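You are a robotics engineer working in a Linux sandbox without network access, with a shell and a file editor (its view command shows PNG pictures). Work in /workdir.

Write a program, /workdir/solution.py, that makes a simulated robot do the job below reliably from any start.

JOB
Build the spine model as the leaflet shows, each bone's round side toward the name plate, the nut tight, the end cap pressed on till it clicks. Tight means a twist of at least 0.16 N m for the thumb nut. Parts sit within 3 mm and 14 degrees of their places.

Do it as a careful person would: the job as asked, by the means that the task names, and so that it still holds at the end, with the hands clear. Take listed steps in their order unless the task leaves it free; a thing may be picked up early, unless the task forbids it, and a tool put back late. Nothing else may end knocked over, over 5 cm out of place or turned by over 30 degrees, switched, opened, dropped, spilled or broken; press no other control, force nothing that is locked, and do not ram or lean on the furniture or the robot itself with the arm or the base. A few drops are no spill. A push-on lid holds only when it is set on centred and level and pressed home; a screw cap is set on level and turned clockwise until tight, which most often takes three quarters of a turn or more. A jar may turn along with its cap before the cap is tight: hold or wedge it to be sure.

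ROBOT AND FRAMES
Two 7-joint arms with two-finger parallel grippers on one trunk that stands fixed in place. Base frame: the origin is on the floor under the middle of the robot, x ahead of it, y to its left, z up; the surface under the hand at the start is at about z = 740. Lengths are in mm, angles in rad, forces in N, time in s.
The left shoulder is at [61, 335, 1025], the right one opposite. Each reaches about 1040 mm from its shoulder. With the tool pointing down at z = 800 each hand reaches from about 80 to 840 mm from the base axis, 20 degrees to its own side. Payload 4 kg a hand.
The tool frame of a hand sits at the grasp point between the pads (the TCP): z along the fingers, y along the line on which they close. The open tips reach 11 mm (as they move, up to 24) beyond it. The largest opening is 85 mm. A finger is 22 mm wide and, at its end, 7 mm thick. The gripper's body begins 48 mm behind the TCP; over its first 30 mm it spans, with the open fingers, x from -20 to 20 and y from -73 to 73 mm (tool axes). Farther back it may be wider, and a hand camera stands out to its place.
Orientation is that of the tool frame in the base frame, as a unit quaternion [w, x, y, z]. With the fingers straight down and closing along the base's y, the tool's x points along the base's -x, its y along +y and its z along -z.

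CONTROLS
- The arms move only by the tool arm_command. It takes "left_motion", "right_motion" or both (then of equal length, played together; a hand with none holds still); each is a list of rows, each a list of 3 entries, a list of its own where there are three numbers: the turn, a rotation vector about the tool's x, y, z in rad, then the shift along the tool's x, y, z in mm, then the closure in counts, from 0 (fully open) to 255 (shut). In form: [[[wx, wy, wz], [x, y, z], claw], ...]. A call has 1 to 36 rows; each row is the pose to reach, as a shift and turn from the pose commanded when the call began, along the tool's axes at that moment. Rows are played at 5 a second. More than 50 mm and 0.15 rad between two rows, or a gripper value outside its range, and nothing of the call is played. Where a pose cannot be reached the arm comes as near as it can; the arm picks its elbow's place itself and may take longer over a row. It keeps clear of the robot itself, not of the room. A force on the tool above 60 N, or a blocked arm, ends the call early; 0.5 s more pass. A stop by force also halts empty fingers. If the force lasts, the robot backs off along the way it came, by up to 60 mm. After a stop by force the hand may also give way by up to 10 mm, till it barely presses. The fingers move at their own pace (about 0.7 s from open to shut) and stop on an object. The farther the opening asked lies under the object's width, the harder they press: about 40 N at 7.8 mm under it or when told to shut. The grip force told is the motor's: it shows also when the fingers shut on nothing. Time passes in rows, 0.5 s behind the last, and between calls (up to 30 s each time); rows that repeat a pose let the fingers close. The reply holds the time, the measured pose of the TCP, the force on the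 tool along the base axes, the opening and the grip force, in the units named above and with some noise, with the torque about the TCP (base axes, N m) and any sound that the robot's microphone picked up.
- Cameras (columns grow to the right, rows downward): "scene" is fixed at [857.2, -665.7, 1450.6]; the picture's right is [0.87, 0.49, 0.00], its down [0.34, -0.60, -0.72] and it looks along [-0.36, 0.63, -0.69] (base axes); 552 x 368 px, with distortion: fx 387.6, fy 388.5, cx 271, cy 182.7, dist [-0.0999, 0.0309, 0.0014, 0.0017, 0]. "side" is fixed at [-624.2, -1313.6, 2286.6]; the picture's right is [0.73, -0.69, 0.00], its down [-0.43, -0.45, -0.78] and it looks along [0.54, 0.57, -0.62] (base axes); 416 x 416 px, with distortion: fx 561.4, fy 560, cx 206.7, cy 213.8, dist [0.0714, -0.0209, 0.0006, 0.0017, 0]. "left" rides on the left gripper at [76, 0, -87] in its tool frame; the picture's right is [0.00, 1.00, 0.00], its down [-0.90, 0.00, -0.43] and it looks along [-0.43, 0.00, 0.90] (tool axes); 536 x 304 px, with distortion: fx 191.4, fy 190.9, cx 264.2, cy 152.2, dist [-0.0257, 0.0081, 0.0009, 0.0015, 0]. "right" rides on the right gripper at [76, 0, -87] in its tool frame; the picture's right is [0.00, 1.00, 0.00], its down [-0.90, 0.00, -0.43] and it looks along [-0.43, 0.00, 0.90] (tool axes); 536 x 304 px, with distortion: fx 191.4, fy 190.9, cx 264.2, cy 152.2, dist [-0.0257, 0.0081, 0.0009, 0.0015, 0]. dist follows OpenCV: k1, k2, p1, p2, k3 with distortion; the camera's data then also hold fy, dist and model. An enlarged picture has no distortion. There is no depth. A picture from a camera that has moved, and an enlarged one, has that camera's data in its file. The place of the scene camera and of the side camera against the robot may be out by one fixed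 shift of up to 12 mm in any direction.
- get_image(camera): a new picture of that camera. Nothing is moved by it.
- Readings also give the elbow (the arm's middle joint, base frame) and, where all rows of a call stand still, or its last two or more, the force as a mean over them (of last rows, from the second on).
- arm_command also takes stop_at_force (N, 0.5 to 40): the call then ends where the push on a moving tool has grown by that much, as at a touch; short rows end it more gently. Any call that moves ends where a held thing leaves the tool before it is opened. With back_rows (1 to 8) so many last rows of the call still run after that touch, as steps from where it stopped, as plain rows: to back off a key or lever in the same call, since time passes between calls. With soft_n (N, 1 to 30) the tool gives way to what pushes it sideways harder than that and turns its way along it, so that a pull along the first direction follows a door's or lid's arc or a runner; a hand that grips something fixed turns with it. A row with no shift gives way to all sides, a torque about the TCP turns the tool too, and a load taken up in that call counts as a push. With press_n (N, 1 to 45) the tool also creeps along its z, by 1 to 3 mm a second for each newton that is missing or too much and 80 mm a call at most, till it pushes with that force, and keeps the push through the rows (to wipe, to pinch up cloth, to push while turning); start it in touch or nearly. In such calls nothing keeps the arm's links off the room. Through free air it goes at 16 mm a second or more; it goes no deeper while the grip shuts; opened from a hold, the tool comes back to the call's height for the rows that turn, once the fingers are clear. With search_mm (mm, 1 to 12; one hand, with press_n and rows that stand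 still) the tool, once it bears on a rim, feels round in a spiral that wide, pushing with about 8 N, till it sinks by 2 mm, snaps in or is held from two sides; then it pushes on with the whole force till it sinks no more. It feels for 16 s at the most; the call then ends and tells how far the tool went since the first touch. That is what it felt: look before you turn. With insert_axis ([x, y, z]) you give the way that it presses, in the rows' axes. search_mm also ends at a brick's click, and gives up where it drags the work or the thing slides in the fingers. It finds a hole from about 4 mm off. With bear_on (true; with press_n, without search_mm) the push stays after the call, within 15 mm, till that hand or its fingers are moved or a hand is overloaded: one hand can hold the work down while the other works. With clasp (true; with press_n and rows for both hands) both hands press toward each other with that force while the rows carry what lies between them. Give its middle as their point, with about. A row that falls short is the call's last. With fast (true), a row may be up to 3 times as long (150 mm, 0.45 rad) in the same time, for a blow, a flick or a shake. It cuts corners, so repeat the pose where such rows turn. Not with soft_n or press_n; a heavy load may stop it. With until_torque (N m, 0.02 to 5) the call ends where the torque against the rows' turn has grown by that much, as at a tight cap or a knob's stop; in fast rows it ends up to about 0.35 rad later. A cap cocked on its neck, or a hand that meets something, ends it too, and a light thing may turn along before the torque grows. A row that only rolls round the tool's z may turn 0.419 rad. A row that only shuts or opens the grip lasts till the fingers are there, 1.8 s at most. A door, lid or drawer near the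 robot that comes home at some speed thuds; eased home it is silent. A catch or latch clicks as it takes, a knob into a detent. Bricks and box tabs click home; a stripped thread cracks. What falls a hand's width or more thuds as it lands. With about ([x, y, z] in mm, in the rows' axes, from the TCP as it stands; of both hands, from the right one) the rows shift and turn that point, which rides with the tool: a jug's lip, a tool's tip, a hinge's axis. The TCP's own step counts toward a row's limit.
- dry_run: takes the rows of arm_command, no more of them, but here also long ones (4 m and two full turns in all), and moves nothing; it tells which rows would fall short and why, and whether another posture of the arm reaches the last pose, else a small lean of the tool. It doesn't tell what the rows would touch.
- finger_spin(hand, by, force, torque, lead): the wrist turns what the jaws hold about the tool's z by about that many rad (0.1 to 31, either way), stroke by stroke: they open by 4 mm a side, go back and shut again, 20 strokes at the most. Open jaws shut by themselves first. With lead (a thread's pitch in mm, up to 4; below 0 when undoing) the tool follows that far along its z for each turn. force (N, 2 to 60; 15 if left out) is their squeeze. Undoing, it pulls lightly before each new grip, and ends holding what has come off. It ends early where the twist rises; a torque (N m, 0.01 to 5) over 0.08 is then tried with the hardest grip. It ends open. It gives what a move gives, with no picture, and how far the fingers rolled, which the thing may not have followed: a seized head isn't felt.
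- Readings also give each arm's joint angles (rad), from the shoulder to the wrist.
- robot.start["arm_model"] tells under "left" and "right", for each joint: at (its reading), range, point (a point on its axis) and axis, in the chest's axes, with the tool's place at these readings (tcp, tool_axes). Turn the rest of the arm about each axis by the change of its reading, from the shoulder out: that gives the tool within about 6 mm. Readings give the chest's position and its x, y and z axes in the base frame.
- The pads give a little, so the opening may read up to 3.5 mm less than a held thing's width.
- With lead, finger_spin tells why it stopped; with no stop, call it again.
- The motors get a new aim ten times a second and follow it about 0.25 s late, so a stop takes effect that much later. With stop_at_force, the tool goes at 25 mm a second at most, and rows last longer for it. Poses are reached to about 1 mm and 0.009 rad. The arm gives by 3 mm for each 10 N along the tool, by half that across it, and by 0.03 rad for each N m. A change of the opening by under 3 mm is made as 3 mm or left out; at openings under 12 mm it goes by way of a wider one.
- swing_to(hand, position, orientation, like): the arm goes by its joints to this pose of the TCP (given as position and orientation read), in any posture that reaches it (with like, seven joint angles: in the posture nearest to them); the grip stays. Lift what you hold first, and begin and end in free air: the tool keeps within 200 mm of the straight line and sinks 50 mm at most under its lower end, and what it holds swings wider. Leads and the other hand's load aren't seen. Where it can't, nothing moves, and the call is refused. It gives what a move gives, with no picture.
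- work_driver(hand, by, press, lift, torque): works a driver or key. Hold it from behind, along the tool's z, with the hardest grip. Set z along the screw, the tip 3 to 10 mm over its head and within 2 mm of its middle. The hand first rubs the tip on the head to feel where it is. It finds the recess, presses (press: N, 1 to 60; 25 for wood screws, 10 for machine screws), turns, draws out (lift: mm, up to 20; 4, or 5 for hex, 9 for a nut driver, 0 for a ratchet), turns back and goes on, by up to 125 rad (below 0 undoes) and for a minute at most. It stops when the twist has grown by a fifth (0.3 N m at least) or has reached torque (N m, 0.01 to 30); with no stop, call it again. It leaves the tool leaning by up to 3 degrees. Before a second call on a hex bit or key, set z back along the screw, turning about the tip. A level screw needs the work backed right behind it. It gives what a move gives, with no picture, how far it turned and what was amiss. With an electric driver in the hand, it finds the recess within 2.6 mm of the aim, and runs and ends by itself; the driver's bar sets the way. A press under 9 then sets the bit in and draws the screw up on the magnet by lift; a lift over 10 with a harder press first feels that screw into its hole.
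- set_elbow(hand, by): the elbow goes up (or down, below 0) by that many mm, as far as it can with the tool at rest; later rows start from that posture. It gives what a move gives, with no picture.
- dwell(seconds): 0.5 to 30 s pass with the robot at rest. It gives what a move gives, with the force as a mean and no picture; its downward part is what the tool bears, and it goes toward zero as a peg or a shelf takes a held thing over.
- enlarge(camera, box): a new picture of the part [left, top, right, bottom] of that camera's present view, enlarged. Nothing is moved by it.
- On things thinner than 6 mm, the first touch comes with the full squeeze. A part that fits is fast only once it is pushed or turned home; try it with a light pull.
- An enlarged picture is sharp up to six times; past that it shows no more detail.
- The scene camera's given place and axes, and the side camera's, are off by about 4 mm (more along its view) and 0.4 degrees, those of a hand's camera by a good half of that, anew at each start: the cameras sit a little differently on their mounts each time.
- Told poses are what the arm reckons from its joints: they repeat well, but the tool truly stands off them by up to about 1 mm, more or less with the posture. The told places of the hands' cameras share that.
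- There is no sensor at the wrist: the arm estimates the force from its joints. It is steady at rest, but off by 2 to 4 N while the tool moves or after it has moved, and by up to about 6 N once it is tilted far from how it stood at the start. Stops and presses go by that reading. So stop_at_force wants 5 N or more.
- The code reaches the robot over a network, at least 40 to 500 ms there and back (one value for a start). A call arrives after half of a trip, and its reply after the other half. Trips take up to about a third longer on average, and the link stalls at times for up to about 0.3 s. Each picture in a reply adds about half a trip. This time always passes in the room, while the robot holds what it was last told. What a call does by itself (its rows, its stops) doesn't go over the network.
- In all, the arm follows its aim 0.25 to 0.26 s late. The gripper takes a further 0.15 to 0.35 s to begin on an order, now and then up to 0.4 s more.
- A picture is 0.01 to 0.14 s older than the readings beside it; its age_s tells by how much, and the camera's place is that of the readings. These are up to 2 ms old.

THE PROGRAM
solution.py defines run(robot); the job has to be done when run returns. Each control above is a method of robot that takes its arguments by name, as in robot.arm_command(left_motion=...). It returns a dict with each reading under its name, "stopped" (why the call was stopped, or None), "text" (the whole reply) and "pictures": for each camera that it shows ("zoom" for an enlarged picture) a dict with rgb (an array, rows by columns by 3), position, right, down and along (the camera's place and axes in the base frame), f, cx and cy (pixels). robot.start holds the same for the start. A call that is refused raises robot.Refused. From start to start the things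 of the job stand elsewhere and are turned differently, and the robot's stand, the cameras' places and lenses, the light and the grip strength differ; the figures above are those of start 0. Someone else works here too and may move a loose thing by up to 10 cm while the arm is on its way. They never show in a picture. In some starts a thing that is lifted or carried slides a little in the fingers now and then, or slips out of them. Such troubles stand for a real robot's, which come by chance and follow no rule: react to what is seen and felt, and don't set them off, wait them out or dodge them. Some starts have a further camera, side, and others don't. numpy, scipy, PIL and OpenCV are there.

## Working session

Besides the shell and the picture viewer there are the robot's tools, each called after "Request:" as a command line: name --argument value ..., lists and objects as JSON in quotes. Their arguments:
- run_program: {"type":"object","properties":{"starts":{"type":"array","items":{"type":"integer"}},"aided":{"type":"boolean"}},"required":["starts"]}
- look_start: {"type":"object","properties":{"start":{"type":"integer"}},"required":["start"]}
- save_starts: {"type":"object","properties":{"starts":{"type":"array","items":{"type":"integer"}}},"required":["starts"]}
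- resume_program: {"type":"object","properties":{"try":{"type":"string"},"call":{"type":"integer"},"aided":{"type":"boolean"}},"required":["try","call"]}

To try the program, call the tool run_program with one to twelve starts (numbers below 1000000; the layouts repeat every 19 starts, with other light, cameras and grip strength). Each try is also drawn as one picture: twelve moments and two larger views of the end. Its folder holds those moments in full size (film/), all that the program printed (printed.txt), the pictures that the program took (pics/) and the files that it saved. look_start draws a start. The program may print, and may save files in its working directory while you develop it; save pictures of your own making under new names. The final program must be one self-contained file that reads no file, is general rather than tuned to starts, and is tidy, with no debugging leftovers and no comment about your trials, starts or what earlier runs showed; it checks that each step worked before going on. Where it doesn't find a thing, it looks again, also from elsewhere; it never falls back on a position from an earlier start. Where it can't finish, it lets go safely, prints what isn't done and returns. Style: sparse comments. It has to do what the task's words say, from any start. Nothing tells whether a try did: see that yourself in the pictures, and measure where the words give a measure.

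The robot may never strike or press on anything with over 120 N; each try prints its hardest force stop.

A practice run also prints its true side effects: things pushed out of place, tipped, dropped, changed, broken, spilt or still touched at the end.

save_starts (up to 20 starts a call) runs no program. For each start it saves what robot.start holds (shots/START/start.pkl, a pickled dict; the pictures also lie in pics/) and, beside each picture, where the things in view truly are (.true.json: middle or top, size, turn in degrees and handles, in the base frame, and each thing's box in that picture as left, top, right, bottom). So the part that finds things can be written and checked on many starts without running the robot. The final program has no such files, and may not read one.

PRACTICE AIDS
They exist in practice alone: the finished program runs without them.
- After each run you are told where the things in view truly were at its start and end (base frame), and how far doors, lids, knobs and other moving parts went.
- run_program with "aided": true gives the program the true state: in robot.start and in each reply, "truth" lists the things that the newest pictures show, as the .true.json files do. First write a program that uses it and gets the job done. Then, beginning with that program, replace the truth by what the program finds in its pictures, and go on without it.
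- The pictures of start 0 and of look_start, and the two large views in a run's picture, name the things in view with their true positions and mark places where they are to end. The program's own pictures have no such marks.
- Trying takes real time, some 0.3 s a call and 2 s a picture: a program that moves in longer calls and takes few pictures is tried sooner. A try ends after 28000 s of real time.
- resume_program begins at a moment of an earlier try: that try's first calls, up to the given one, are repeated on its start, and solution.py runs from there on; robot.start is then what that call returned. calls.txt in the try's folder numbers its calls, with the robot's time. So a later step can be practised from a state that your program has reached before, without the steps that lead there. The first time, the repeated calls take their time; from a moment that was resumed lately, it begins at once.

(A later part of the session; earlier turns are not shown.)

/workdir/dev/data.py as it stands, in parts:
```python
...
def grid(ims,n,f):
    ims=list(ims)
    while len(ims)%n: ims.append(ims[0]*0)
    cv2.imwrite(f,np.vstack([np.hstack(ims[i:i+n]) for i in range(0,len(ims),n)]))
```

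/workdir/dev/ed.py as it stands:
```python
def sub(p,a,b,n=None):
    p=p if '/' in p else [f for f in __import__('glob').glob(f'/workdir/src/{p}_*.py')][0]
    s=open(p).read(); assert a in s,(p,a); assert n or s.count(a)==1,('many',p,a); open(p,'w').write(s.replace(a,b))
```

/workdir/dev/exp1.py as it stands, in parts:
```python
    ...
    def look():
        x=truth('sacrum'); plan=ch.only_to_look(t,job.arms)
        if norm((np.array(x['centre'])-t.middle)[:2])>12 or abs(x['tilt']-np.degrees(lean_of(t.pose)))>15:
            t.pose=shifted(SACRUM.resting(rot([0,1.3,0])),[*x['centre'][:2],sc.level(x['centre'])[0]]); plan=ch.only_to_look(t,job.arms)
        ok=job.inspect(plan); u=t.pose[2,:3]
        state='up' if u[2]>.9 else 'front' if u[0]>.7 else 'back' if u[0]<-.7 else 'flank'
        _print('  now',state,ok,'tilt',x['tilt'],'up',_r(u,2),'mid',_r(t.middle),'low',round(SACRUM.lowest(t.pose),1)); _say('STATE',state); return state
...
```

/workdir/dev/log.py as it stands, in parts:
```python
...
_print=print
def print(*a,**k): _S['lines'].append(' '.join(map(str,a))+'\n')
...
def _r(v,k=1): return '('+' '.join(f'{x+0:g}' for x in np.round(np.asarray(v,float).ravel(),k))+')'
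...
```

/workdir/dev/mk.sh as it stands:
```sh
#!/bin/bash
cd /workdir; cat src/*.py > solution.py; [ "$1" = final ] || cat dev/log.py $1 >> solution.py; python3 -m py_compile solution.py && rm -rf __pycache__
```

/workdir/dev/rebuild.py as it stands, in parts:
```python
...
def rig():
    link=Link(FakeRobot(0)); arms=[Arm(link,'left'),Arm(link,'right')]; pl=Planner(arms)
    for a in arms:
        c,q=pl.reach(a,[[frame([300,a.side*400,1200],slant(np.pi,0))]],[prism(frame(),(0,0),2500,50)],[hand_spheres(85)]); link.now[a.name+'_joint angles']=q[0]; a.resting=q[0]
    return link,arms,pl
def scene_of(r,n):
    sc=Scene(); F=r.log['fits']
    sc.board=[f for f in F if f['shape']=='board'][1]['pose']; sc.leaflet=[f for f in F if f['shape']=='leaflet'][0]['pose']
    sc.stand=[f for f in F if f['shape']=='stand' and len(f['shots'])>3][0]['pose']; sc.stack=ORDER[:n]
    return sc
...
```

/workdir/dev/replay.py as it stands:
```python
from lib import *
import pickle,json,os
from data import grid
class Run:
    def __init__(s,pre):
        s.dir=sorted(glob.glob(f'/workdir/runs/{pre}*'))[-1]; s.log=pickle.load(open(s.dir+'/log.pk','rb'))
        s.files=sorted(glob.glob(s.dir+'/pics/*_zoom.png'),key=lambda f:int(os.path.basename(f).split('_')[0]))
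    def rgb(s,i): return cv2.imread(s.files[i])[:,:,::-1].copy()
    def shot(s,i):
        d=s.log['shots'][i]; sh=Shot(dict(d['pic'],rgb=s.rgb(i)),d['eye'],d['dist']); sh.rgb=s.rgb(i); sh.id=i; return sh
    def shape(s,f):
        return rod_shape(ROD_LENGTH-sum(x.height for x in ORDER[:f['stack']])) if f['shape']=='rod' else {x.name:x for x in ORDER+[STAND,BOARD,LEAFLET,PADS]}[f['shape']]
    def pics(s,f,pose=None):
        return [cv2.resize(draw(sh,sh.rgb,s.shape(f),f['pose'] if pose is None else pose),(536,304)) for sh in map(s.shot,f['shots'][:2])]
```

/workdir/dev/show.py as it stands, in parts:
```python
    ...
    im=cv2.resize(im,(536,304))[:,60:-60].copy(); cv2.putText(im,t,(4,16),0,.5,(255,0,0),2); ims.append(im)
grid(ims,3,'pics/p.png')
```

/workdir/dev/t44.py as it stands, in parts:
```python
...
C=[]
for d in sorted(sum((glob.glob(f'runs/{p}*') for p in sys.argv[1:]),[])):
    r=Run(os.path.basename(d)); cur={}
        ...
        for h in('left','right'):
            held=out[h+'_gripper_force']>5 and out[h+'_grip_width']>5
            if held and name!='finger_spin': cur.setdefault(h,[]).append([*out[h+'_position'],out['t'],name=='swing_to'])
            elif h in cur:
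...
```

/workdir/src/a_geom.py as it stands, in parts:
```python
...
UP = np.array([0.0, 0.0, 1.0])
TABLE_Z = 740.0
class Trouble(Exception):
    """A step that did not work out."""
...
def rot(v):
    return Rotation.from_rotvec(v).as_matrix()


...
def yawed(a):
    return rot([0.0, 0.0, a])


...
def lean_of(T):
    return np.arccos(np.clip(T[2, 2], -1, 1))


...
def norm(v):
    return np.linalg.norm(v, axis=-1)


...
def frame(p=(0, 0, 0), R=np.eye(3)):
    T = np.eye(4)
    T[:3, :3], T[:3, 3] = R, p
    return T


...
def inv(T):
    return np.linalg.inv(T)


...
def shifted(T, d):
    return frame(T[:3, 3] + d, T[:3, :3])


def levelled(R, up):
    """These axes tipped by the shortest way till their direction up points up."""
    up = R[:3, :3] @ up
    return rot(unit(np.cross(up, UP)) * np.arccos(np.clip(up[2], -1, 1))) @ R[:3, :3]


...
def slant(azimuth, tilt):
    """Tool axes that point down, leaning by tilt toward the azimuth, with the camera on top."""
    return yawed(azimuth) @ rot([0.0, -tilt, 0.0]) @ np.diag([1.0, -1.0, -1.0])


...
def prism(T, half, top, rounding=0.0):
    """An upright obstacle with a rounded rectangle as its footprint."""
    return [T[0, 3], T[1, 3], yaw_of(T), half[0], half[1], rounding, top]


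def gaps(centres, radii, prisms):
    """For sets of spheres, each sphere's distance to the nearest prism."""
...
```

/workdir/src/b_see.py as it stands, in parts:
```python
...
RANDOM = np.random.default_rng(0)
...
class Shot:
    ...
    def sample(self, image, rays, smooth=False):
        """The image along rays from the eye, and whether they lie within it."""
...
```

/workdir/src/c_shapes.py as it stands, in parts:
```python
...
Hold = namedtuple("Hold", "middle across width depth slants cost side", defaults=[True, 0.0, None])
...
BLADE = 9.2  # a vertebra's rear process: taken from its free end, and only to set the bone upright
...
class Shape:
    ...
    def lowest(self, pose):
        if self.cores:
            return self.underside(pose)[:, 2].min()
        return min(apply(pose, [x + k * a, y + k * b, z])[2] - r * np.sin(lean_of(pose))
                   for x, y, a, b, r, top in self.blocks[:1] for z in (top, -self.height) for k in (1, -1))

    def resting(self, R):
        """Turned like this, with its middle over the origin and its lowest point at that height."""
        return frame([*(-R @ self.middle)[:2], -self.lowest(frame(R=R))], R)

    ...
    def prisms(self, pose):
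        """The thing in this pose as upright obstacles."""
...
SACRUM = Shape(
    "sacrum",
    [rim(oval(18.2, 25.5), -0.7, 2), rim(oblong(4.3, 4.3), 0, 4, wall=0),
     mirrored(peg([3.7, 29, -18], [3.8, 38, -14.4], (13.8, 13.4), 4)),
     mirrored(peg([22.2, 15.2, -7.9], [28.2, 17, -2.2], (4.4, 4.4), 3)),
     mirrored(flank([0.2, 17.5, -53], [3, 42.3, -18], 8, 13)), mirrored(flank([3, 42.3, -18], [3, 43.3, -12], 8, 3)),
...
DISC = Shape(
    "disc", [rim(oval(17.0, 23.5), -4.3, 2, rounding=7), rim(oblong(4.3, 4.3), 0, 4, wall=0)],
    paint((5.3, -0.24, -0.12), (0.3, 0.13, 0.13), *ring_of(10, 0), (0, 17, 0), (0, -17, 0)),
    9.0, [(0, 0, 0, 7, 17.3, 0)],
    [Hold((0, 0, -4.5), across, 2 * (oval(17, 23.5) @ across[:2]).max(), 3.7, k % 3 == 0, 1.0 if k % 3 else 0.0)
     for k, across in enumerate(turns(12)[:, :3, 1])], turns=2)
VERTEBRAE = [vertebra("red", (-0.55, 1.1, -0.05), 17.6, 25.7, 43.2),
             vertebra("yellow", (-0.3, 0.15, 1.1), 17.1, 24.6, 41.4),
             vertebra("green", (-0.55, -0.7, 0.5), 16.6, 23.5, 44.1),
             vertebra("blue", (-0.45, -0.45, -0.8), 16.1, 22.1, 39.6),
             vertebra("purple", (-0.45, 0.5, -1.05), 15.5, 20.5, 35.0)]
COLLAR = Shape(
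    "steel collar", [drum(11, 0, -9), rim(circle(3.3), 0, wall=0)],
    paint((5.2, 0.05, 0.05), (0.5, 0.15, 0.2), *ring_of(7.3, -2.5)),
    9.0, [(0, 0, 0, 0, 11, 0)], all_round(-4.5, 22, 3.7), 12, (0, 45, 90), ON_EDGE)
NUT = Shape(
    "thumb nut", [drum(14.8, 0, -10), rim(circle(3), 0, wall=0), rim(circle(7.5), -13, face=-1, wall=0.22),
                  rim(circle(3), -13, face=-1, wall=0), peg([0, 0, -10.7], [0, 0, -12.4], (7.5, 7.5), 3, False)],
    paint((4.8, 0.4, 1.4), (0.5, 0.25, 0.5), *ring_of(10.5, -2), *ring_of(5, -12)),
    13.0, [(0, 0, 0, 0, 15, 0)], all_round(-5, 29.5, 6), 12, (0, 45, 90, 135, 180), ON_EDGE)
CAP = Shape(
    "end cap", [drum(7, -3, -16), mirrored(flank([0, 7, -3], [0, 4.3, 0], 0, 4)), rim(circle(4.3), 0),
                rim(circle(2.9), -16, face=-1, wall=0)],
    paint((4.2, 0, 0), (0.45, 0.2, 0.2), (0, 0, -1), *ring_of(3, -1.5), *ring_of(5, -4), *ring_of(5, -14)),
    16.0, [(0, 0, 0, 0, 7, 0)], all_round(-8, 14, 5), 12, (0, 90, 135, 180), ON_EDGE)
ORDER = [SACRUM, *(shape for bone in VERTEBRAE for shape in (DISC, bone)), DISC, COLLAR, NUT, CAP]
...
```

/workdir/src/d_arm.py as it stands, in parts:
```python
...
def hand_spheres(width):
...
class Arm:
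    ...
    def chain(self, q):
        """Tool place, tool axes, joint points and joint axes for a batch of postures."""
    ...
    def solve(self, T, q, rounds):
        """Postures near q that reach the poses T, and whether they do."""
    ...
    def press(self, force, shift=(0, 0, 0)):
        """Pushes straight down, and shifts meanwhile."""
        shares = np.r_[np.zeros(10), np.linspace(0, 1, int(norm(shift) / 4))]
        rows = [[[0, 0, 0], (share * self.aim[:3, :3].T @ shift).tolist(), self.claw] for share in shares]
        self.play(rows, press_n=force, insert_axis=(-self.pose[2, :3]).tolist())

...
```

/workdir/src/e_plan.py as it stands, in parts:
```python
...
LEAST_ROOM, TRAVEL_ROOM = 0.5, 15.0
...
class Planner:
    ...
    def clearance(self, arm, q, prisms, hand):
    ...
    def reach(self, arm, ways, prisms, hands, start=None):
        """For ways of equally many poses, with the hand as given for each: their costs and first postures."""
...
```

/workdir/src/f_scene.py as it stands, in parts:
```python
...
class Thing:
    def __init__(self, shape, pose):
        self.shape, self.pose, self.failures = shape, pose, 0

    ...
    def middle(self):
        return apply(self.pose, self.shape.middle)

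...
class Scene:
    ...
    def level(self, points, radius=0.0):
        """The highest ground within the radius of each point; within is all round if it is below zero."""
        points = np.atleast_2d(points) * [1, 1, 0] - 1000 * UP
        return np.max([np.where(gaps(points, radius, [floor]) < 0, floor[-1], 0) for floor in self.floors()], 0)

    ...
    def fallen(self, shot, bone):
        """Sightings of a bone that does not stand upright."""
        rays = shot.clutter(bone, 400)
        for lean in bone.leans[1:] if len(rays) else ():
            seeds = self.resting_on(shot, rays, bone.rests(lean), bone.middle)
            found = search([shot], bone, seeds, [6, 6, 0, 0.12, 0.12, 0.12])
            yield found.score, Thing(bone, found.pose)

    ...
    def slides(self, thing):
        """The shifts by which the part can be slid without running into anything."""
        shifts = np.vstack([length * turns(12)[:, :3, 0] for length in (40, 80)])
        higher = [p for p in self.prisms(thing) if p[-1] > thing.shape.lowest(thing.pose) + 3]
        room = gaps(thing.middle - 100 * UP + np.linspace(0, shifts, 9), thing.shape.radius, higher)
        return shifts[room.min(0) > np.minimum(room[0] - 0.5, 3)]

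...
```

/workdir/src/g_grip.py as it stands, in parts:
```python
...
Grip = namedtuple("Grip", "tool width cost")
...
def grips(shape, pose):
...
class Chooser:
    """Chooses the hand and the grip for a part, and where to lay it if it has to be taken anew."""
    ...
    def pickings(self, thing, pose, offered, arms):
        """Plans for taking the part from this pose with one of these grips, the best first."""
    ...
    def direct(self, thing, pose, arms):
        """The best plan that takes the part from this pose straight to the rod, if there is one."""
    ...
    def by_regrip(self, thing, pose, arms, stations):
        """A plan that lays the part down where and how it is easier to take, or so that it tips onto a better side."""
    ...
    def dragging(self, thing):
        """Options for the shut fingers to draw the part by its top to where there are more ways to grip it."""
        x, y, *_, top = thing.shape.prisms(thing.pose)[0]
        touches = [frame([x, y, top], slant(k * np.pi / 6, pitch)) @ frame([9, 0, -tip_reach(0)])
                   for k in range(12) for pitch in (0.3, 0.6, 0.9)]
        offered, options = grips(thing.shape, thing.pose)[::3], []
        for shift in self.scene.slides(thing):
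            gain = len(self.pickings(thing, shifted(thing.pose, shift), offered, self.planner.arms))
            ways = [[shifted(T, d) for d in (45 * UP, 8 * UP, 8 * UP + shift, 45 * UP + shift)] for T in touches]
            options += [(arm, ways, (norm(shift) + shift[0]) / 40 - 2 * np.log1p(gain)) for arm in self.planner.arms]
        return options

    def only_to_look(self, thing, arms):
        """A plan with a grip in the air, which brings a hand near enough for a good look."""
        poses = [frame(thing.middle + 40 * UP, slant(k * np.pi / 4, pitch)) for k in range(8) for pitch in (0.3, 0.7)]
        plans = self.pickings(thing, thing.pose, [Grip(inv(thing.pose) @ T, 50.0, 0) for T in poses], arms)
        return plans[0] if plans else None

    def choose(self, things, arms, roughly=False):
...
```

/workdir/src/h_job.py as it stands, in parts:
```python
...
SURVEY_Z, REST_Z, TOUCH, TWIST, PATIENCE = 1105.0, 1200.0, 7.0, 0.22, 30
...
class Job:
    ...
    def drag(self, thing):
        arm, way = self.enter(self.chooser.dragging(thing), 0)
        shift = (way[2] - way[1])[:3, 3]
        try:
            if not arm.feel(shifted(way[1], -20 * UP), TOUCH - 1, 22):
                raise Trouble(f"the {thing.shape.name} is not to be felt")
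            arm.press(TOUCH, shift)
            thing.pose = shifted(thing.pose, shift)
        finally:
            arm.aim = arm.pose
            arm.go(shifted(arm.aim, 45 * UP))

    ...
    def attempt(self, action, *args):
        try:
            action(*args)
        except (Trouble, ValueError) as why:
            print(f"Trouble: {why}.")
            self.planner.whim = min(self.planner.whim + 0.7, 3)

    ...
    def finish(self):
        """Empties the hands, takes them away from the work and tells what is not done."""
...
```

```bash
cd /workdir && export OMP_NUM_THREADS=1 OPENBLAS_NUM_THREADS=1 && dev/py - <<'E'
from ed import sub
sub('e','''LEAST_ROOM, TRAVEL_ROOM = 0.5, 15.0
''','''LEAST_ROOM, TRAVEL_ROOM = 0.5, 15.0
WORK_AREA = np.array([[330, -470, 0], [760, 470, 1150]])
''')
sub('e','''    def route(self, arm, goal, prisms, level):
        """Postures to pass on the way to the goal, if need be with the load kept level.

        The way may be narrow only near its two ends.
        """''','''    def route(self, arm, goal, prisms, level, leeway):
        """Postures to pass on the way to the goal; the way may be narrow only near its two ends.

        A load may be kept level, and within the work area and that leeway from the ends.
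        """''')
sub('e','''        end_rooms = self.clearance(arm, ends, prisms, hand) - 1.5
''','''        end_rooms = self.clearance(arm, ends, prisms, hand) - 1.5
        low, high = places.min(0) - 20, places.max(0) + 20
        if leeway:
            low, high = np.clip(WORK_AREA[0], low - leeway, low), np.clip(WORK_AREA[1], high, high + leeway)
''')
sub('e','''            if level and (R[:, 2] @ up).min() < 0.95:
''','''            if level and (R[:, 2] @ up).min() < 0.95 or leeway and ((p < low) | (p > high)).any():
''')
sub('e','''                via = arm.solve(frame(p[0] + lift, R[0]), path[-1][None], 8)[0][0]
            else:
                via = path[-1] + RANDOM.uniform() * (ends[1 - side] - path[-1])
                via += RANDOM.normal(size=7) * RANDOM.uniform(0.1, 0.3 + attempt / 600)
                if level:
                    p, R, _, _ = arm.chain(via)
                    via = arm.solve(frame(p[0], levelled(R[0], up)), via[None], 6)[0][0]
''','''                via, place, axes = path[-1], p[0] + lift, R[0]
            else:
                via = path[-1] + RANDOM.uniform() * (ends[1 - side] - path[-1])
                via += RANDOM.normal(size=7) * RANDOM.uniform(0.1, 0.3 + attempt / 600)
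                p, R, _, _ = arm.chain(via)
                place, axes = p[0], levelled(R[0], up) if level else R[0]
            via = arm.solve(frame(np.clip(place, low + 15, high - 15) if leeway else place, axes), via[None], 8)[0][0]
''')
sub('e','''        route = (len(arm.load) and self.route(arm, goal, prisms, True)) or self.route(arm, goal, prisms, False)
''','''        cares = [(True, 60), (True, 300), (False, 60), (False, 300)] * (len(arm.load) > 0) + [(False, None)]
        route = next(filter(None, (self.route(arm, goal, prisms, *care) for care in cares)), None)
''')
sub('h','''                near += [arm.look([x + dx, y + dy, TABLE_Z], 240) for dx in (-65, 120) for dy in (-150, 150)]
''','''                places = [(dx, dy) for dx in (-65, 120) for dy in (-150, 150)]
                if self.missed:
                    places += [(305, -150), (305, 150)] * (x > 500) + [(30, 400)] * (y > 0)
                near += [arm.look([x + dx, y + dy, TABLE_Z], 240) for dx, dy in places]
''')
sub('h','''        self.knows_table, self.knows_rod = False, True
''','''        self.knows_table, self.knows_rod, self.missed = False, True, False
''')
sub('h','''            self.knows_table = self.knows_rod = False
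            raise Trouble(f"the {shape.name} is not to be seen")''','''            self.knows_table, self.knows_rod, self.missed = False, False, True
            raise Trouble(f"the {shape.name} is not to be seen")''')
sub('h','''                self.knows_table = False
            raise
''','''                self.knows_table, self.missed = False, True
            raise
''')
E
dev/mk.sh; cat > dev/t45.py <<'E'
from rebuild import *
import sys,time
from collections import Counter
link,arms,pl=rig(); C=Counter(); T=[]; L=[]
for d in sorted(sum((glob.glob(f'runs/{p}*') for p in sys.argv[1:]),[])):
    r=Run(os.path.basename(d)); sc=scene_of(r,0); P=sc.prisms(); legs=[]; prev=None
    for n,name,k,out in r.log['calls']:
        if name=='swing_to' and prev[k['hand']+'_gripper_force']>5 and prev[k['hand']+'_grip_width']>5 and not out['stopped']:
            h=k['hand']; legs=(legs or [prev[h+'_joint angles']])+[out[h+'_joint angles']]
        elif legs:
            a=arms[h=='right']; link.now[h+'_joint angles']=legs[0]; link.now[h+'_grip_width']=40; a.load=np.array([[0,0,15,25.]]); t0=time.time()
            for c in [(True,60),(True,300),(False,60),(False,300),(False,None)]:
                route=pl.route(a,np.array(legs[-1]),P,*c)
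                if route: break
            C[c if route else None]+=1; T.append(time.time()-t0)
            def length(qs): return norm(np.diff(a.chain(np.vstack([np.linspace(u,v,12) for u,v in zip(qs,qs[1:])]))[0],axis=0)).sum()
            if route: L.append([length(legs),length([legs[0]]+route),len(legs)-1,len(route)])
            if not route or c[1]!=60 or not c[0]: print(d[5:],n,c,round(T[-1],1),np.round(np.subtract(legs[-1],legs[0]),1),flush=True)
            link.now[h+'_joint angles']=a.resting; legs=[]
        prev=out
print(C,'cpu',np.percentile(T,[50,90,99,100]).round(1)); print(np.percentile(L,[50,90,99,100],axis=0).round())
E
timeout 570 dev/py dev/t45.py 040
```

```text
040_start112 136 (False, 60) 4.9 [ 0.6 -1.1  0.8  1.   0.7 -0.2  3.2]
040_start113 281 (False, 60) 0.1 [-0.3 -0.2 -0.7 -0.4 -1.4  1.4 -0.1]
040_start114 151 (False, 60) 5.0 [ 0.6 -1.1  0.7  1.   0.7 -0.3  3.3]
040_start114 460 (False, 60) 0.1 [-0.7 -0.8 -0.2  0.5 -0.2  0.2  0.9]
040_start115 156 (False, 60) 5.1 [ 0.4 -1.1  0.2  0.8  0.8 -0.4  3.2]
040_start115 369 (False, 60) 6.6 [-0.1 -0.6 -0.5 -0.  -2.4  2.3 -1.5]
040_start115 467 (False, 60) 0.0 [-0.8 -0.3 -0.9 -0.6 -0.3 -0.4  1.6]
040_start117 381 (False, 60) 5.5 [ 1.6 -0.6  1.7 -0.3  2.8  1.6  1.3]
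040_start118 480 (False, 60) 0.0 [-0.4 -0.4 -0.2 -0.4 -0.4  1.  -0. ]
040_start120 234 (False, 60) 5.0 [ 0.7 -1.1  0.7  0.9  0.7 -0.3  3.3]
040_start120 630 (False, 60) 5.2 [ 1.4 -0.9  1.3  0.8  2.7  2.6  1. ]
040_start120 847 (False, 60) 0.0 [ 0.3 -0.5 -0.5 -0.1  0.6 -1.3  1.7]
040_start122 529 (False, 60) 0.0 [-0.5 -0.8 -1.   1.2  0.6 -1.   0. ]
040_start123 129 (False, 60) 4.8 [ 0.5 -1.1  0.6  1.1  0.8 -0.2  3.2]
040_start123 668 (False, 60) 0.0 [ 1.1 -1.   0.6  0.9  0.3  0.9  1.1]
Counter({(True, 60): 171, (False, 60): 15}) cpu [0.  0.2 5.2 6.6]
[[ 462.  430.    2.    2.]
 [ 785.  721.    4.    3.]
 [1724. 1160.    6.    4.]
 [1843. 1385.   10.    5.]]
```

```bash
cd /workdir && export OMP_NUM_THREADS=1 OPENBLAS_NUM_THREADS=1 && dev/py - <<'E'
from ed import sub
sub('e',"cares = [(True, 60), (True, 300), (False, 60), (False, 300)]","cares = [(True, 60), (False, 60), (False, 300)]")
E
ls dev/*.py | tr '\n' ' '; grep -l "resum" dev/*.py; sed -n '208,216p' runs/040_start116/calls.txt | cut -c1-120; cat > dev/exp8.py <<'E'


# ---- resume with N parts on the rod
N_ON,N_TO=4,6
def _run(robot):
    _print(sorted(robot.start), sorted(robot.start.get('pictures',{})))
    if 'left' not in robot.start.get('pictures',{}) or 'right' not in robot.start['pictures']:
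        robot.start=dict(robot.start,pictures={n:robot._r.get_image(camera=n)['pictures'][n] for n in('left','right')})
    job=Job(robot); sc=job.scene; sc.stack=ORDER[:N_ON]
    for arm in job.arms: job.attempt(job.lift,arm)
    for k in range(14):
        if len(sc.stack)<N_TO: job.attempt(job.step)
    job.finish()
E
dev/mk.sh dev/exp8.py
```

```text
dev/base.py dev/calib.py dev/data.py dev/drop.py dev/ed.py dev/exp1.py dev/exp2.py dev/exp3.py dev/exp4.py dev/exp5.py dev/exp6.py dev/exp7.py dev/exp_data.py dev/expbase.py dev/fake.py dev/fit0.py dev/kin.py dev/lib.py dev/log.py dev/mont.py dev/rebuild.py dev/replay.py dev/shapes.py dev/show.py dev/t1.py dev/t10.py dev/t11.py dev/t12.py dev/t13.py dev/t14.py dev/t15.py dev/t16.py dev/t17.py dev/t18.py dev/t19.py dev/t2.py dev/t20.py dev/t21.py dev/t22.py dev/t23.py dev/t24.py dev/t25.py dev/t26.py dev/t27.py dev/t28.py dev/t29.py dev/t3.py dev/t30.py dev/t31.py dev/t32.py dev/t33.py dev/t34.py dev/t35.py dev/t36.py dev/t37.py dev/t38.py dev/t39.py dev/t4.py dev/t40.py dev/t41.py dev/t42.py dev/t43.py dev/t44.py dev/t45.py dev/t5.py dev/t6.py dev/t7.py dev/t8.py dev/t9.py dev/util.py 208 387.0 s arm_command
209 390.6 s swing_to
210 394.3 s swing_to
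211 395.2 s arm_command
212 396.8 s arm_command
213 400.0 s swing_to
214 403.0 s swing_to
215 406.4 s swing_to
216 410.0 s swing_to
```

Request:
resume_program --try "040_start116" --call 213 --aided true

```text
start 116: the program ran to its end; ended at 767 s after 203 calls; force stops 0; side effects: none; picture: runs/041_start116/film.png
truly, at the start (base frame, mm): sacrum middle [677.0, -237.0, 780.0], turned -82.0 degrees; spinal disc middle [580.0, 33.0, 753.0], turned -92.0 degrees; red-tipped vertebra middle [722.0, 46.0, 764.0], turned 129.0 degrees; spinal disc middle [433.0, -304.0, 744.0], turned 173.0 degrees; yellow-tipped vertebra middle [707.0, -375.0, 764.0], turned 121.0 degrees; spinal disc middle [336.0, -418.0, 744.0], turned -109.0 degrees; green-tipped vertebra middle [449.0, 189.0, 761.0], turned 179.0 degrees; spinal disc middle [558.0, -204.0, 753.0], turned 130.0 degrees; blue-tipped vertebra middle [398.0, 92.0, 755.0], turned 93.0 degrees; spinal disc middle [565.0, -300.0, 753.0], turned -81.0 degrees; purple-tipped vertebra middle [681.0, 220.0, 764.0], turned 176.0 degrees; spinal disc middle [549.0, -399.0, 753.0], turned 56.0 degrees; steel collar middle [695.0, -51.0, 753.0], turned 147.0 degrees; thumb nut middle [754.0, -196.0, 755.0], turned 107.0 degrees; end cap middle [752.0, -69.0, 757.0], turned 147.0 degrees; spine stand middle [560.0, -83.0, 892.0], turned -90.0 degrees
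truly, at the end (base frame, mm): sacrum middle [560.0, -83.0, 794.0], turned -90.0 degrees; spinal disc middle [552.0, -83.0, 827.0], turned -90.0 degrees; red-tipped vertebra middle [575.0, -83.0, 847.0], turned -90.0 degrees; spinal disc middle [552.0, -83.0, 861.0], turned 90.0 degrees; yellow-tipped vertebra middle [978.0, -155.0, 754.0], turned 162.0 degrees; spinal disc middle [336.0, -418.0, 744.0], turned -109.0 degrees; green-tipped vertebra middle [449.0, 189.0, 761.0], turned 179.0 degrees; spinal disc middle [558.0, -204.0, 753.0], turned 130.0 degrees; blue-tipped vertebra middle [398.0, 92.0, 755.0], turned 93.0 degrees; spinal disc middle [565.0, -300.0, 753.0], turned -81.0 degrees; purple-tipped vertebra middle [681.0, 220.0, 764.0], turned 176.0 degrees; spinal disc middle [549.0, -399.0, 753.0], turned 56.0 degrees; steel collar middle [695.0, -51.0, 753.0], turned 147.0 degrees; thumb nut middle [754.0, -196.0, 755.0], turned 107.0 degrees; end cap middle [752.0, -69.0, 757.0], turned 147.0 degrees
['arm_model', 'chest axes', 'chest position', 'left_contact_force', 'left_elbow', 'left_grip_width', 'left_gripper_force', 'left_joint angles', 'left_orientation', 'left_position', 'left_wrist_torque', 'pictures', 'right_contact_force', 'right_elbow', 'right_grip_width', 'right_gripper_force', 'right_joint angles', 'right_orientation', 'right_position', 'right_wrist_torque', 'stopped', 't', 'text', 'truth'] []
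calls 201 cpu 311 troubles 10 | The end cap has not clicked.
```

```bash
cd /workdir && export OMP_NUM_THREADS=1 OPENBLAS_NUM_THREADS=1 && grep -E "measured|SURVEY|Trouble|DRAG|PICK|leaf" runs/041_start116/log.txt | sed 's/dis([^)]*)//g' | cut -c1-190 | uniq | head -30; dev/py - <<'E'
from rebuild import *
r=Run('041_start116'); ims=[]
for i,d in enumerate(r.log['shots']):
    sh=r.shot(i); p=np.array([978,-155,754.])
    if sh.sample(sh.colours,(p-sh.eye)[None])[1][0] and len(ims)<6:
        im=sh.rgb[:,:,::-1].copy(); cv2.putText(im,str(i),(4,16),0,.6,(255,0,0),2); ims.append(im)
grid(ims,3,'pics/p.png')
E
```

```text
[458|44]   find_leaf leafle 0.24/0.40 d (-37.6 126.2 0) (0 0 0) # 1
[458|44]   find_leaf leafle 0.23/0.40 d (-37.7 76.4 0) (0 0 0) # 1
[458|44]   find_leaf leafle 0.23/0.40 d (-37.9 7.2 0) (0 0 0) # 1
[458|44]   find_leaf leafle 0.28/0.41 d (-37.5 50.6 0) (0 0 0) # 1
[458|44]   find_leaf leafle 0.28/0.43 d (-37.6 0.4 0) (0 0 0) # 1
[458|44]   find_leaf leafle 0.28/0.43 d (-37.6 -49.1 0) (0 0 0) # 1
[458|44]   find_leaf leafle 0.30/0.46 d (-37.6 56.6 0) (0 0 0) # 1
[458|44]   find_leaf leafle 0.42/0.52 d (16.9 146.6 0) (0 0 -2) # 1
[458|44]   find_leaf leafle 0.41/0.52 d (16.8 96.8 0) (0 0 -2) # 1
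[458|44]   find_leaf leafle 0.43/0.52 d (16.7 43.6 0) (0 0 -2) # 1
[458|44]   find_leaf leafle 0.43/0.68 d (17.6 17.7 0) (0 0 -2) # 1
[458|44]   find_leaf leafle 0.43/0.69 d (17.5 -32.4 0) (0 0 -2) # 1
[458|44]   find_leaf leafle 0.43/0.67 d (17.5 -82.4 0) (0 0 -2) # 1
[458|44]   find_leaf leafle 0.35/0.56 d (18.2 -111.1 0) (0 0 -2) # 1
[458|44] SURVEY #22 stand (551.4 -83.9 763) (-0.3) gre(450 188) pur(680 219) blu(397 90)     thu(753 -196) ste(694 -52) yel(357 -420) end(751 -70)
[494|50]   measured False yellow (357.1 -420 752.8) (0.05 0.14 0.99) 0.06 # 22
Trouble: the yellow-tipped vertebra is not where it was seen.
[565|100] SURVEY #50 stand (551.2 -83.8 763) (-0.4) gre(450 187) pur(680 219) blu(397 91)     yel(977 -156)L173 ste(693 -52)L34 thu(753 -196) end(751 -69)
Trouble: no hand can take the yellow-tipped vertebra from where it lies.
[666|150] SURVEY #76 stand (551.1 -84.1 763) (-0.4) gre(451 188) pur(680 219) blu(397 91)     ste(693 -52) thu(748 -198)L34 yel(976 -157)L173 end(747 -72)L136
Trouble: no hand can take the yellow-tipped vertebra from where it lies.
[767|201] SURVEY #102 stand (550.9 -84 763) (-0.4) gre(450 187) pur(680 219) blu(397 91)     ste(693 -53)L33 thu(752 -197) end(752 -72)L88 yel(976 -157)L173
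Trouble: no hand can take the yellow-tipped vertebra from where it lies.
```

View /workdir/pics/p.png

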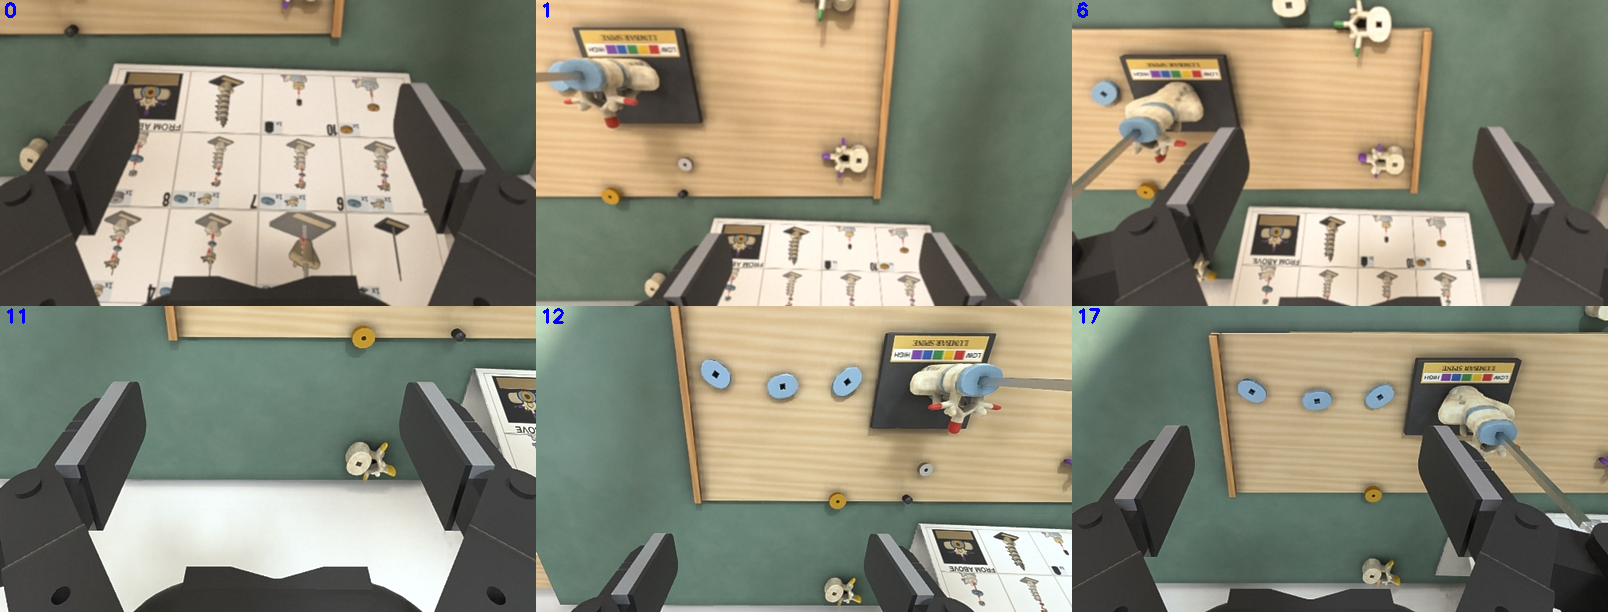

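```bash
cd /workdir && export OMP_NUM_THREADS=1 OPENBLAS_NUM_THREADS=1 && dev/mk.sh && cat > dev/t46.py <<'E'
from rebuild import *
link,arms,pl=rig(); r=Run('041_start116'); sc=scene_of(r,4); s=VERTEBRAE[1]
sc.leaflet=max([f for f in r.log['fits'] if f['shape']=='leaflet'],key=lambda f:f['score'])['pose']; print(sc.board[:2,3].round(),sc.leaflet[:2,3].round())
ids=[f['shots'] for f in r.log['fits'] if f['shape']=='stand' and len(f['shots'])>3][1]
sh=[x for x in map(r.shot,ids) if x.sample(x.colours,(np.array([977,-156,754.])-x.eye)[None])[1][0]]
t=max((x for shot in sh for x in sc.fallen(shot,s)),key=lambda x:x[0])[1]; sc.loose=[t]; ch=Chooser(pl,sc); print(t.middle.round())
for back in (0,40):
  for pitch in (.3,.7,.9,1.1):
    poses=[frame(t.middle+40*UP,slant(k*np.pi/4,pitch))@frame([0,0,-back]) for k in range(8)]
    print(back,pitch,len(ch.pickings(t,t.pose,[Grip(inv(t.pose)@T,50.,0) for T in poses],arms)),end=' | ')
print('\nslides',sc.slides(t).round())
for arm,ways,extra in ch.dragging(t):
    c,q=pl.reach(arm,ways,sc.prisms(),[hand_spheres(0)]*4); print(arm.name,np.isfinite(c).sum(),round(extra,1),end=' | ')
E
dev/py dev/t46.py
```

```text
[609. -85.] [815. 159.]
[ 976. -156.  756.]
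0 0.3 0 | 0 0.7 0 | 0 0.9 0 | 0 1.1 0 | 40 0.3 0 | 40 0.7 1 | 40 0.9 1 | 40 1.1 1 | 
slides [[  0.  40.   0.]
 [-20.  35.   0.]
 [-35.  20.   0.]
 [-40.   0.   0.]
 [-35. -20.   0.]
 [-20. -35.   0.]
 [ -0. -40.   0.]
 [-40.  69.   0.]
 [-69.  40.   0.]
 [-80.   0.   0.]
 [-69. -40.   0.]
 [-40. -69.   0.]
 [ -0. -80.   0.]]
left 0 1.0 | right 1 1.0 | left 0 0.5 | right 2 0.5 | left 0 0.1 | right 2 0.1 | left 0 0.0 | right 2 0.0 | left 0 0.1 | right 2 0.1 | left 0 0.5 | right 2 0.5 | left 0 1.0 | right 2 1.0 | left 0 1.0 | right 1 1.0 | left 0 0.3 | right 2 0.3 | left 0 0.0 | right 2 0.0 | left 0 0.3 | right 2 0.3 | left 0 1.0 | right 2 1.0 | left 0 2.0 | right 2 2.0 | 
```

```bash
cd /workdir && export OMP_NUM_THREADS=1 OPENBLAS_NUM_THREADS=1 && dev/py - <<'E'
from ed import sub
sub('g','''        poses = [frame(thing.middle + 40 * UP, slant(k * np.pi / 4, pitch)) for k in range(8) for pitch in (0.3, 0.7)]
        plans = self.pickings(thing, thing.pose, [Grip(inv(thing.pose) @ T, 50.0, 0) for T in poses], arms)
''','''        aims = [frame(thing.middle + 40 * UP, slant(k * np.pi / 6, pitch)) for k in range(12) for pitch in (0.3, 0.8)]
        offered = [Grip(inv(thing.pose) @ T @ frame([0, 0, -back]), 50.0, back / 40) for T in aims for back in (0, 45)]
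        plans = self.pickings(thing, thing.pose, offered, arms)
''')
E
sed -i 's/for k in range(14)/for k in range(24)/' dev/exp8.py; dev/mk.sh dev/exp8.py
```

```text
(no output)
```

Request:
resume_program --try "040_start116" --call 213 --aided true

```text
start 116: the program ran to its end; ended at 1264 s after 439 calls; force stops 0; side effects: none; picture: runs/042_start116/film.png
truly, at the start (base frame, mm): sacrum middle [677.0, -237.0, 780.0], turned -82.0 degrees; spinal disc middle [580.0, 33.0, 753.0], turned -92.0 degrees; red-tipped vertebra middle [722.0, 46.0, 764.0], turned 129.0 degrees; spinal disc middle [433.0, -304.0, 744.0], turned 173.0 degrees; yellow-tipped vertebra middle [707.0, -375.0, 764.0], turned 121.0 degrees; spinal disc middle [336.0, -418.0, 744.0], turned -109.0 degrees; green-tipped vertebra middle [449.0, 189.0, 761.0], turned 179.0 degrees; spinal disc middle [558.0, -204.0, 753.0], turned 130.0 degrees; blue-tipped vertebra middle [398.0, 92.0, 755.0], turned 93.0 degrees; spinal disc middle [565.0, -300.0, 753.0], turned -81.0 degrees; purple-tipped vertebra middle [681.0, 220.0, 764.0], turned 176.0 degrees; spinal disc middle [549.0, -399.0, 753.0], turned 56.0 degrees; steel collar middle [695.0, -51.0, 753.0], turned 147.0 degrees; thumb nut middle [754.0, -196.0, 755.0], turned 107.0 degrees; end cap middle [752.0, -69.0, 757.0], turned 147.0 degrees; spine stand middle [560.0, -83.0, 892.0], turned -90.0 degrees
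truly, at the end (base frame, mm): sacrum middle [560.0, -83.0, 794.0], turned -90.0 degrees; spinal disc middle [552.0, -83.0, 827.0], turned -90.0 degrees; red-tipped vertebra middle [575.0, -83.0, 847.0], turned -90.0 degrees; spinal disc middle [552.0, -83.0, 861.0], turned 90.0 degrees; yellow-tipped vertebra middle [807.0, -161.0, 754.0], turned 153.0 degrees; spinal disc middle [336.0, -418.0, 744.0], turned -109.0 degrees; green-tipped vertebra middle [449.0, 189.0, 761.0], turned 179.0 degrees; spinal disc middle [558.0, -204.0, 753.0], turned 130.0 degrees; blue-tipped vertebra middle [398.0, 92.0, 755.0], turned 93.0 degrees; spinal disc middle [565.0, -300.0, 753.0], turned -81.0 degrees; purple-tipped vertebra middle [681.0, 220.0, 764.0], turned 176.0 degrees; spinal disc middle [549.0, -399.0, 753.0], turned 56.0 degrees; steel collar middle [695.0, -51.0, 753.0], turned 147.0 degrees; thumb nut middle [727.0, -147.0, 755.0], turned 104.0 degrees; end cap middle [752.0, -69.0, 757.0], turned 147.0 degrees
['arm_model', 'chest axes', 'chest position', 'left_contact_force', 'left_elbow', 'left_grip_width', 'left_gripper_force', 'left_joint angles', 'left_orientation', 'left_position', 'left_wrist_torque', 'pictures', 'right_contact_force', 'right_elbow', 'right_grip_width', 'right_gripper_force', 'right_joint angles', 'right_orientation', 'right_position', 'right_wrist_torque', 'stopped', 't', 'text', 'truth'] []
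calls 437 cpu 347 troubles 2 | The end cap has not clicked.
```

```bash
cd /workdir && grep -E "measured|SURVEY|Trouble|DRAG|PICK|  to |STOP|touch|pressed" runs/042_start116/log.txt | sed 's/dis([^)]*)//g' | cut -c1-150 | uniq | head -50
```

```text
[458|44] SURVEY #22 stand (551.7 -83.8 763) (-0.2) gre(450 188) blu(397 90) pur(680 219)     thu(753 -196) ste(694 -52)L59 yel(568 -411)L166 end(752 -
[495|50]   measured False yellow (567.7 -411.4 767.1) (0.22 0.08 -0.97) 0.11 # 22
Trouble: the yellow-tipped vertebra is not where it was seen.
[554|96] SURVEY #50 stand (551.3 -83.6 763) (0.3) gre(450 189) blu(397 91)   pur(680 219)   ste(694 -52)L48 thu(752 -197) yel(312 -408)L167 end(749 -7
[589|101]   measured False yellow (312.1 -408.4 748.9) (-0.06 0.2 -0.98) 0.13 # 50
Trouble: the yellow-tipped vertebra is not where it was seen.
[647|147] SURVEY #78 stand (551.4 -83.4 763) (0.2) blu(397 90) gre(450 188) pur(680 219)     ste(693 -51)L31 thu(753 -197) yel(977 -157)L173 end(749 -
[690|154]   measured True yellow (979.8 -155.1 756.4) (0.12 0.03 -0.99) 0.76 # 78
[690|154] DRAG yellow-tipped vertebra (979.8 -155.1 756.4)
[705|159]   touch (1.2 0.2 11.8) (1 -0.3 0.3)
[710|160] pressed 7.0 (921.2 -177.4 790.3) (3.3 -0.1 7.7)
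[713|163]   to (939.8 -155.1 756.4)
[720|169]   measured True yellow (938.1 -154.6 755.9) (0.12 0.01 -0.99) 0.64 # 80
[720|169] DRAG yellow-tipped vertebra (938.1 -154.6 755.9)
[736|174]   touch (1.5 0.6 12.5) (-0.1 0.1 -0.2)
[741|175] pressed 7.0 (885.4 -194.9 789.4) (1.5 -0.4 6.7)
[744|178]   to (903.5 -174.6 755.9)
[751|184]   measured True yellow (905.7 -170 756.1) (0.11 0 -0.99) 0.69 # 82
[751|184] DRAG yellow-tipped vertebra (905.7 -170 756.1)
[767|189]   touch (0.6 0.1 11.7) (2.8 0.1 1)
[774|190] pressed 7.0 (814.8 -192.5 792.8) (1.2 1.4 5.9)
[777|193]   to (825.7 -170 756.1)
[784|199]   measured True yellow (825.2 -170.6 756.1) (0.11 0 -0.99) 0.65 # 84
[784|199] DRAG yellow-tipped vertebra (825.2 -170.6 756.1)
[800|204]   touch (1 0.1 11.8) (2.6 -0.9 1.3)
[805|205] pressed 7.0 (795 -156.1 792.9) (3.6 -1.6 6.8)
[808|208]   to (805.2 -136 756.1)
[815|214]   measured True yellow (803.7 -134.7 756) (0.12 0.01 -0.99) 0.66 # 86
[815|214] DRAG yellow-tipped vertebra (803.7 -134.7 756)
[831|219]   touch (0.9 0.1 11.4) (2.7 -0.4 1.9)
[835|220] pressed 7.0 (799.9 -116 793) (1.3 0.6 7.2)
[838|223]   to (803.7 -94.7 756)
[845|229]   measured True yellow (804.1 -94.3 755.9) (0.12 0.01 -0.99) 0.68 # 88
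[845|229] DRAG yellow-tipped vertebra (804.1 -94.3 755.9)
[860|234]   touch (0.4 0.3 11.2) (2.2 1 2.3)
[864|235] pressed 7.0 (800.9 -156.6 792.9) (-0.4 0.2 8.3)
[867|238]   to (804.1 -134.3 755.9)
[872|244]   measured True yellow (805.6 -135 756.4) (0.13 0.01 -0.99) 0.59 # 90
[872|244] DRAG yellow-tipped vertebra (805.6 -135 756.4)
[890|249]   touch (0.2 -0.4 11.4) (0.9 0.7 -0.3)
[894|250] pressed 7.0 (793.4 -117.7 792.4) (-1.4 -2.9 6.4)
[897|253]   to (805.6 -95 756.4)
[904|259]   measured True yellow (806.1 -93.9 756.5) (0.13 0.01 -0.99) 0.59 # 92
[904|259] DRAG yellow-tipped vertebra (806.1 -93.9 756.5)
[920|264]   touch (1.5 0 10.7) (3.1 -1.3 -0.7)
[925|265] pressed 7.0 (801.5 -152.8 792.1) (1.3 3 5.7)
[928|268]   to (806.1 -133.9 756.5)
[933|274]   measured True yellow (807.7 -131.6 756.4) (0.13 0.01 -0.99) 0.58 # 94
[933|274] DRAG yellow-tipped vertebra (807.7 -131.6 756.4)
[948|279]   touch (0.8 -0.1 10.6) (2 -1.3 1.1)
```

```bash
cd /workdir && export OMP_NUM_THREADS=1 OPENBLAS_NUM_THREADS=1 && dev/py - <<'E'
from ed import sub
sub('g','''to where there are more ways to grip it."""''','''to where it can be gripped."""''')
sub('g','''        offered, options = grips(thing.shape, thing.pose)[::3], []
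        for shift in self.scene.slides(thing):
            gain = len(self.pickings(thing, shifted(thing.pose, shift), offered, self.planner.arms))
            ways = [[shifted(T, d) for d in (45 * UP, 8 * UP, 8 * UP + shift, 45 * UP + shift)] for T in touches]
            options += [(arm, ways, (norm(shift) + shift[0]) / 40 - 2 * np.log1p(gain)) for arm in self.planner.arms]
''','''        arms, options = self.planner.arms, []
        for shift in self.scene.slides(thing):
            there = shifted(thing.pose, shift)
            helps = self.direct(thing, there, arms) or self.by_regrip(thing, there, arms, thing.stations)
            choice = len(self.pickings(thing, there, grips(thing.shape, there)[::3], arms))
            tried = sum(norm(thing.middle + shift - place) < 35 for place in thing.trail)
            cost = (0.5 * norm(shift) + shift[0]) / 40 - 6 * bool(helps) - np.log1p(choice) + 4 * tried
            ways = [[shifted(T, d) for d in (45 * UP, 8 * UP, 8 * UP + shift, 45 * UP + shift)] for T in touches]
            options += [(arm, ways, cost) for arm in arms]
''')
sub('f',"self.shape, self.pose, self.failures = shape, pose, 0","self.shape, self.pose, self.failures, self.trail = shape, pose, 0, []")
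sub('f',"for length in (40, 80)])","for length in (40, 80, 130)])")
sub('f',"np.linspace(0, shifts, 9)","np.linspace(0, shifts, 15)")
sub('h','''            arm.press(TOUCH, shift)
''','''            arm.press(TOUCH, shift)
            thing.trail.append(thing.middle)
''')
sub('d',"int(norm(shift) / 4))","min(26, int(norm(shift) / 4)))")
E
dev/mk.sh; cat > dev/t47.py <<'E'
from rebuild import *
import time
link,arms,pl=rig(); r=Run('042_start116'); sc=scene_of(r,4); ch=Chooser(pl,sc)
sc.leaflet=max([f for f in r.log['fits'] if f['shape']=='leaflet'],key=lambda f:f['score'])['pose']
f=[f for f in r.log['fits'] if f['shots'][0]==78][-1]
def roll(t):
    sc.loose=[t]; out=[t.shape.name[:3],round(np.degrees(lean_of(t.pose)))]; t0=time.time()
    for k in range(8):
        out.append(t.middle[:2].round().astype(int).tolist())
        try: ch.choose([t],arms); out.append('OK'); break
        except Beyond: pass
        if not ch.only_to_look(t,arms): out.append('NOLOOK'); break
        best=(np.inf,None)
        for arm,ways,extra in sorted(ch.dragging(t),key=lambda o:o[2]):
            if extra>best[0]: break
            c=pl.reach(arm,ways,sc.prisms(),[hand_spheres(0)]*4)[0].min()+extra
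            if c<best[0]: best=(c,(ways[0][2]-ways[0][1])[:3,3])
        if best[1] is None: out.append('NODRAG'); break
        t.trail.append(t.middle); t.pose=shifted(t.pose,best[1]); t.pose=shifted(t.pose,(sc.level(t.middle)[0]-t.shape.lowest(t.pose))*UP)
    if len(out)>4 or out[-1]!='OK': print(*out,f'{time.time()-t0:.0f}s',flush=True)
    else: print('.',end='')
roll(Thing(VERTEBRAE[1],f['pose']))
for shape,lean in [(VERTEBRAE[1],0),(VERTEBRAE[1],-173),(VERTEBRAE[1],-90),(DISC,0),(SACRUM,75),(CAP,90),(NUT,180),(COLLAR,0)]:
    for k in range(4):
        while 1:
            p=RANDOM.uniform([760,-450,0],[900,300,0]); p[2]=sc.level(p,shape.radius)[0]
            if gaps(p-UP*100,shape.radius,[prism(sc.leaflet@frame([200,0,0]),(200,220),2000)])>0: break
        roll(Thing(shape,frame(p,yawed(RANDOM.uniform(0,7)))@shape.resting(rot([0,np.radians(lean),0]))))
E
timeout 570 dev/py dev/t47.py
```

```text
yel 173 [980, -155] [850, -155] [810, -155] [810, -195] [810, -235] [810, -275] [810, -315] [810, -355] 16s
.yel 0 [879, -357] [810, -397] OK 4s
...yel 173 [853, -182] [813, -182] [813, -222] [813, -262] [813, -302] [813, -342] [813, -382] [813, -422] 18s
yel 173 [888, -225] [808, -225] [808, -265] [808, -305] [808, -345] [808, -385] [808, -425] [808, -465] 18s
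yel 173 [880, -380] [811, -340] [811, -380] [811, -420] [811, -460] [746, -573] [616, -573] [486, -573] OK 20s
........sac 75 [833, -150] [833, -190] [833, -230] [833, -270] [833, -310] [833, -350] [833, -390] [833, -430] 32s
......end 90 [809, 248] [744, 361] OK 4s
........
```

```bash
cd /workdir && export OMP_NUM_THREADS=1 OPENBLAS_NUM_THREADS=1 && dev/py - <<'E'
from ed import sub
sub('c','''    holds += [Hold((a + 37, 0, -14), (0, way, 0), BLADE, 8, True, 2.0) for way in (1, -1)]
''','''    for way in (1, -1):
        holds += [Hold((a + 37, 0, -14), (0, way, 0), BLADE, 8, True, 2.0),
                  Hold((0, 0, -13), (0, way, 0), 2 * b - 0.6, 10, False, 0.0, -UP)]
''')
sub('c','''blocks, holds, 1, (0, -90, -173), [(-90, 0)],
                 [((0, 0, -12.5), (a + 1, b + 1, 16)), ((a + 16, 0, -13), (7, 20, 13))])''','''blocks, holds,
                 leans=(0, -90, -173), stations=((-90, 0), (-173, 0)),
                 cores=[((0, 0, -12.5), (a + 1, b + 1, 16)), ((a + 16, 0, -13), (7, 20, 13))])''')
E
dev/mk.sh; timeout 500 dev/py dev/t47.py; dev/mk.sh dev/exp8.py
```

```text
yel 173 [980, -155] [850, -155] [810, -155] OK 14s
.yel 0 [870, -396] [830, -396] OK 10s
......yel 90 [862, -112] NODRAG 3s
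.....................ste 0 [804, 203] [784, 169] OK 2s
.
```

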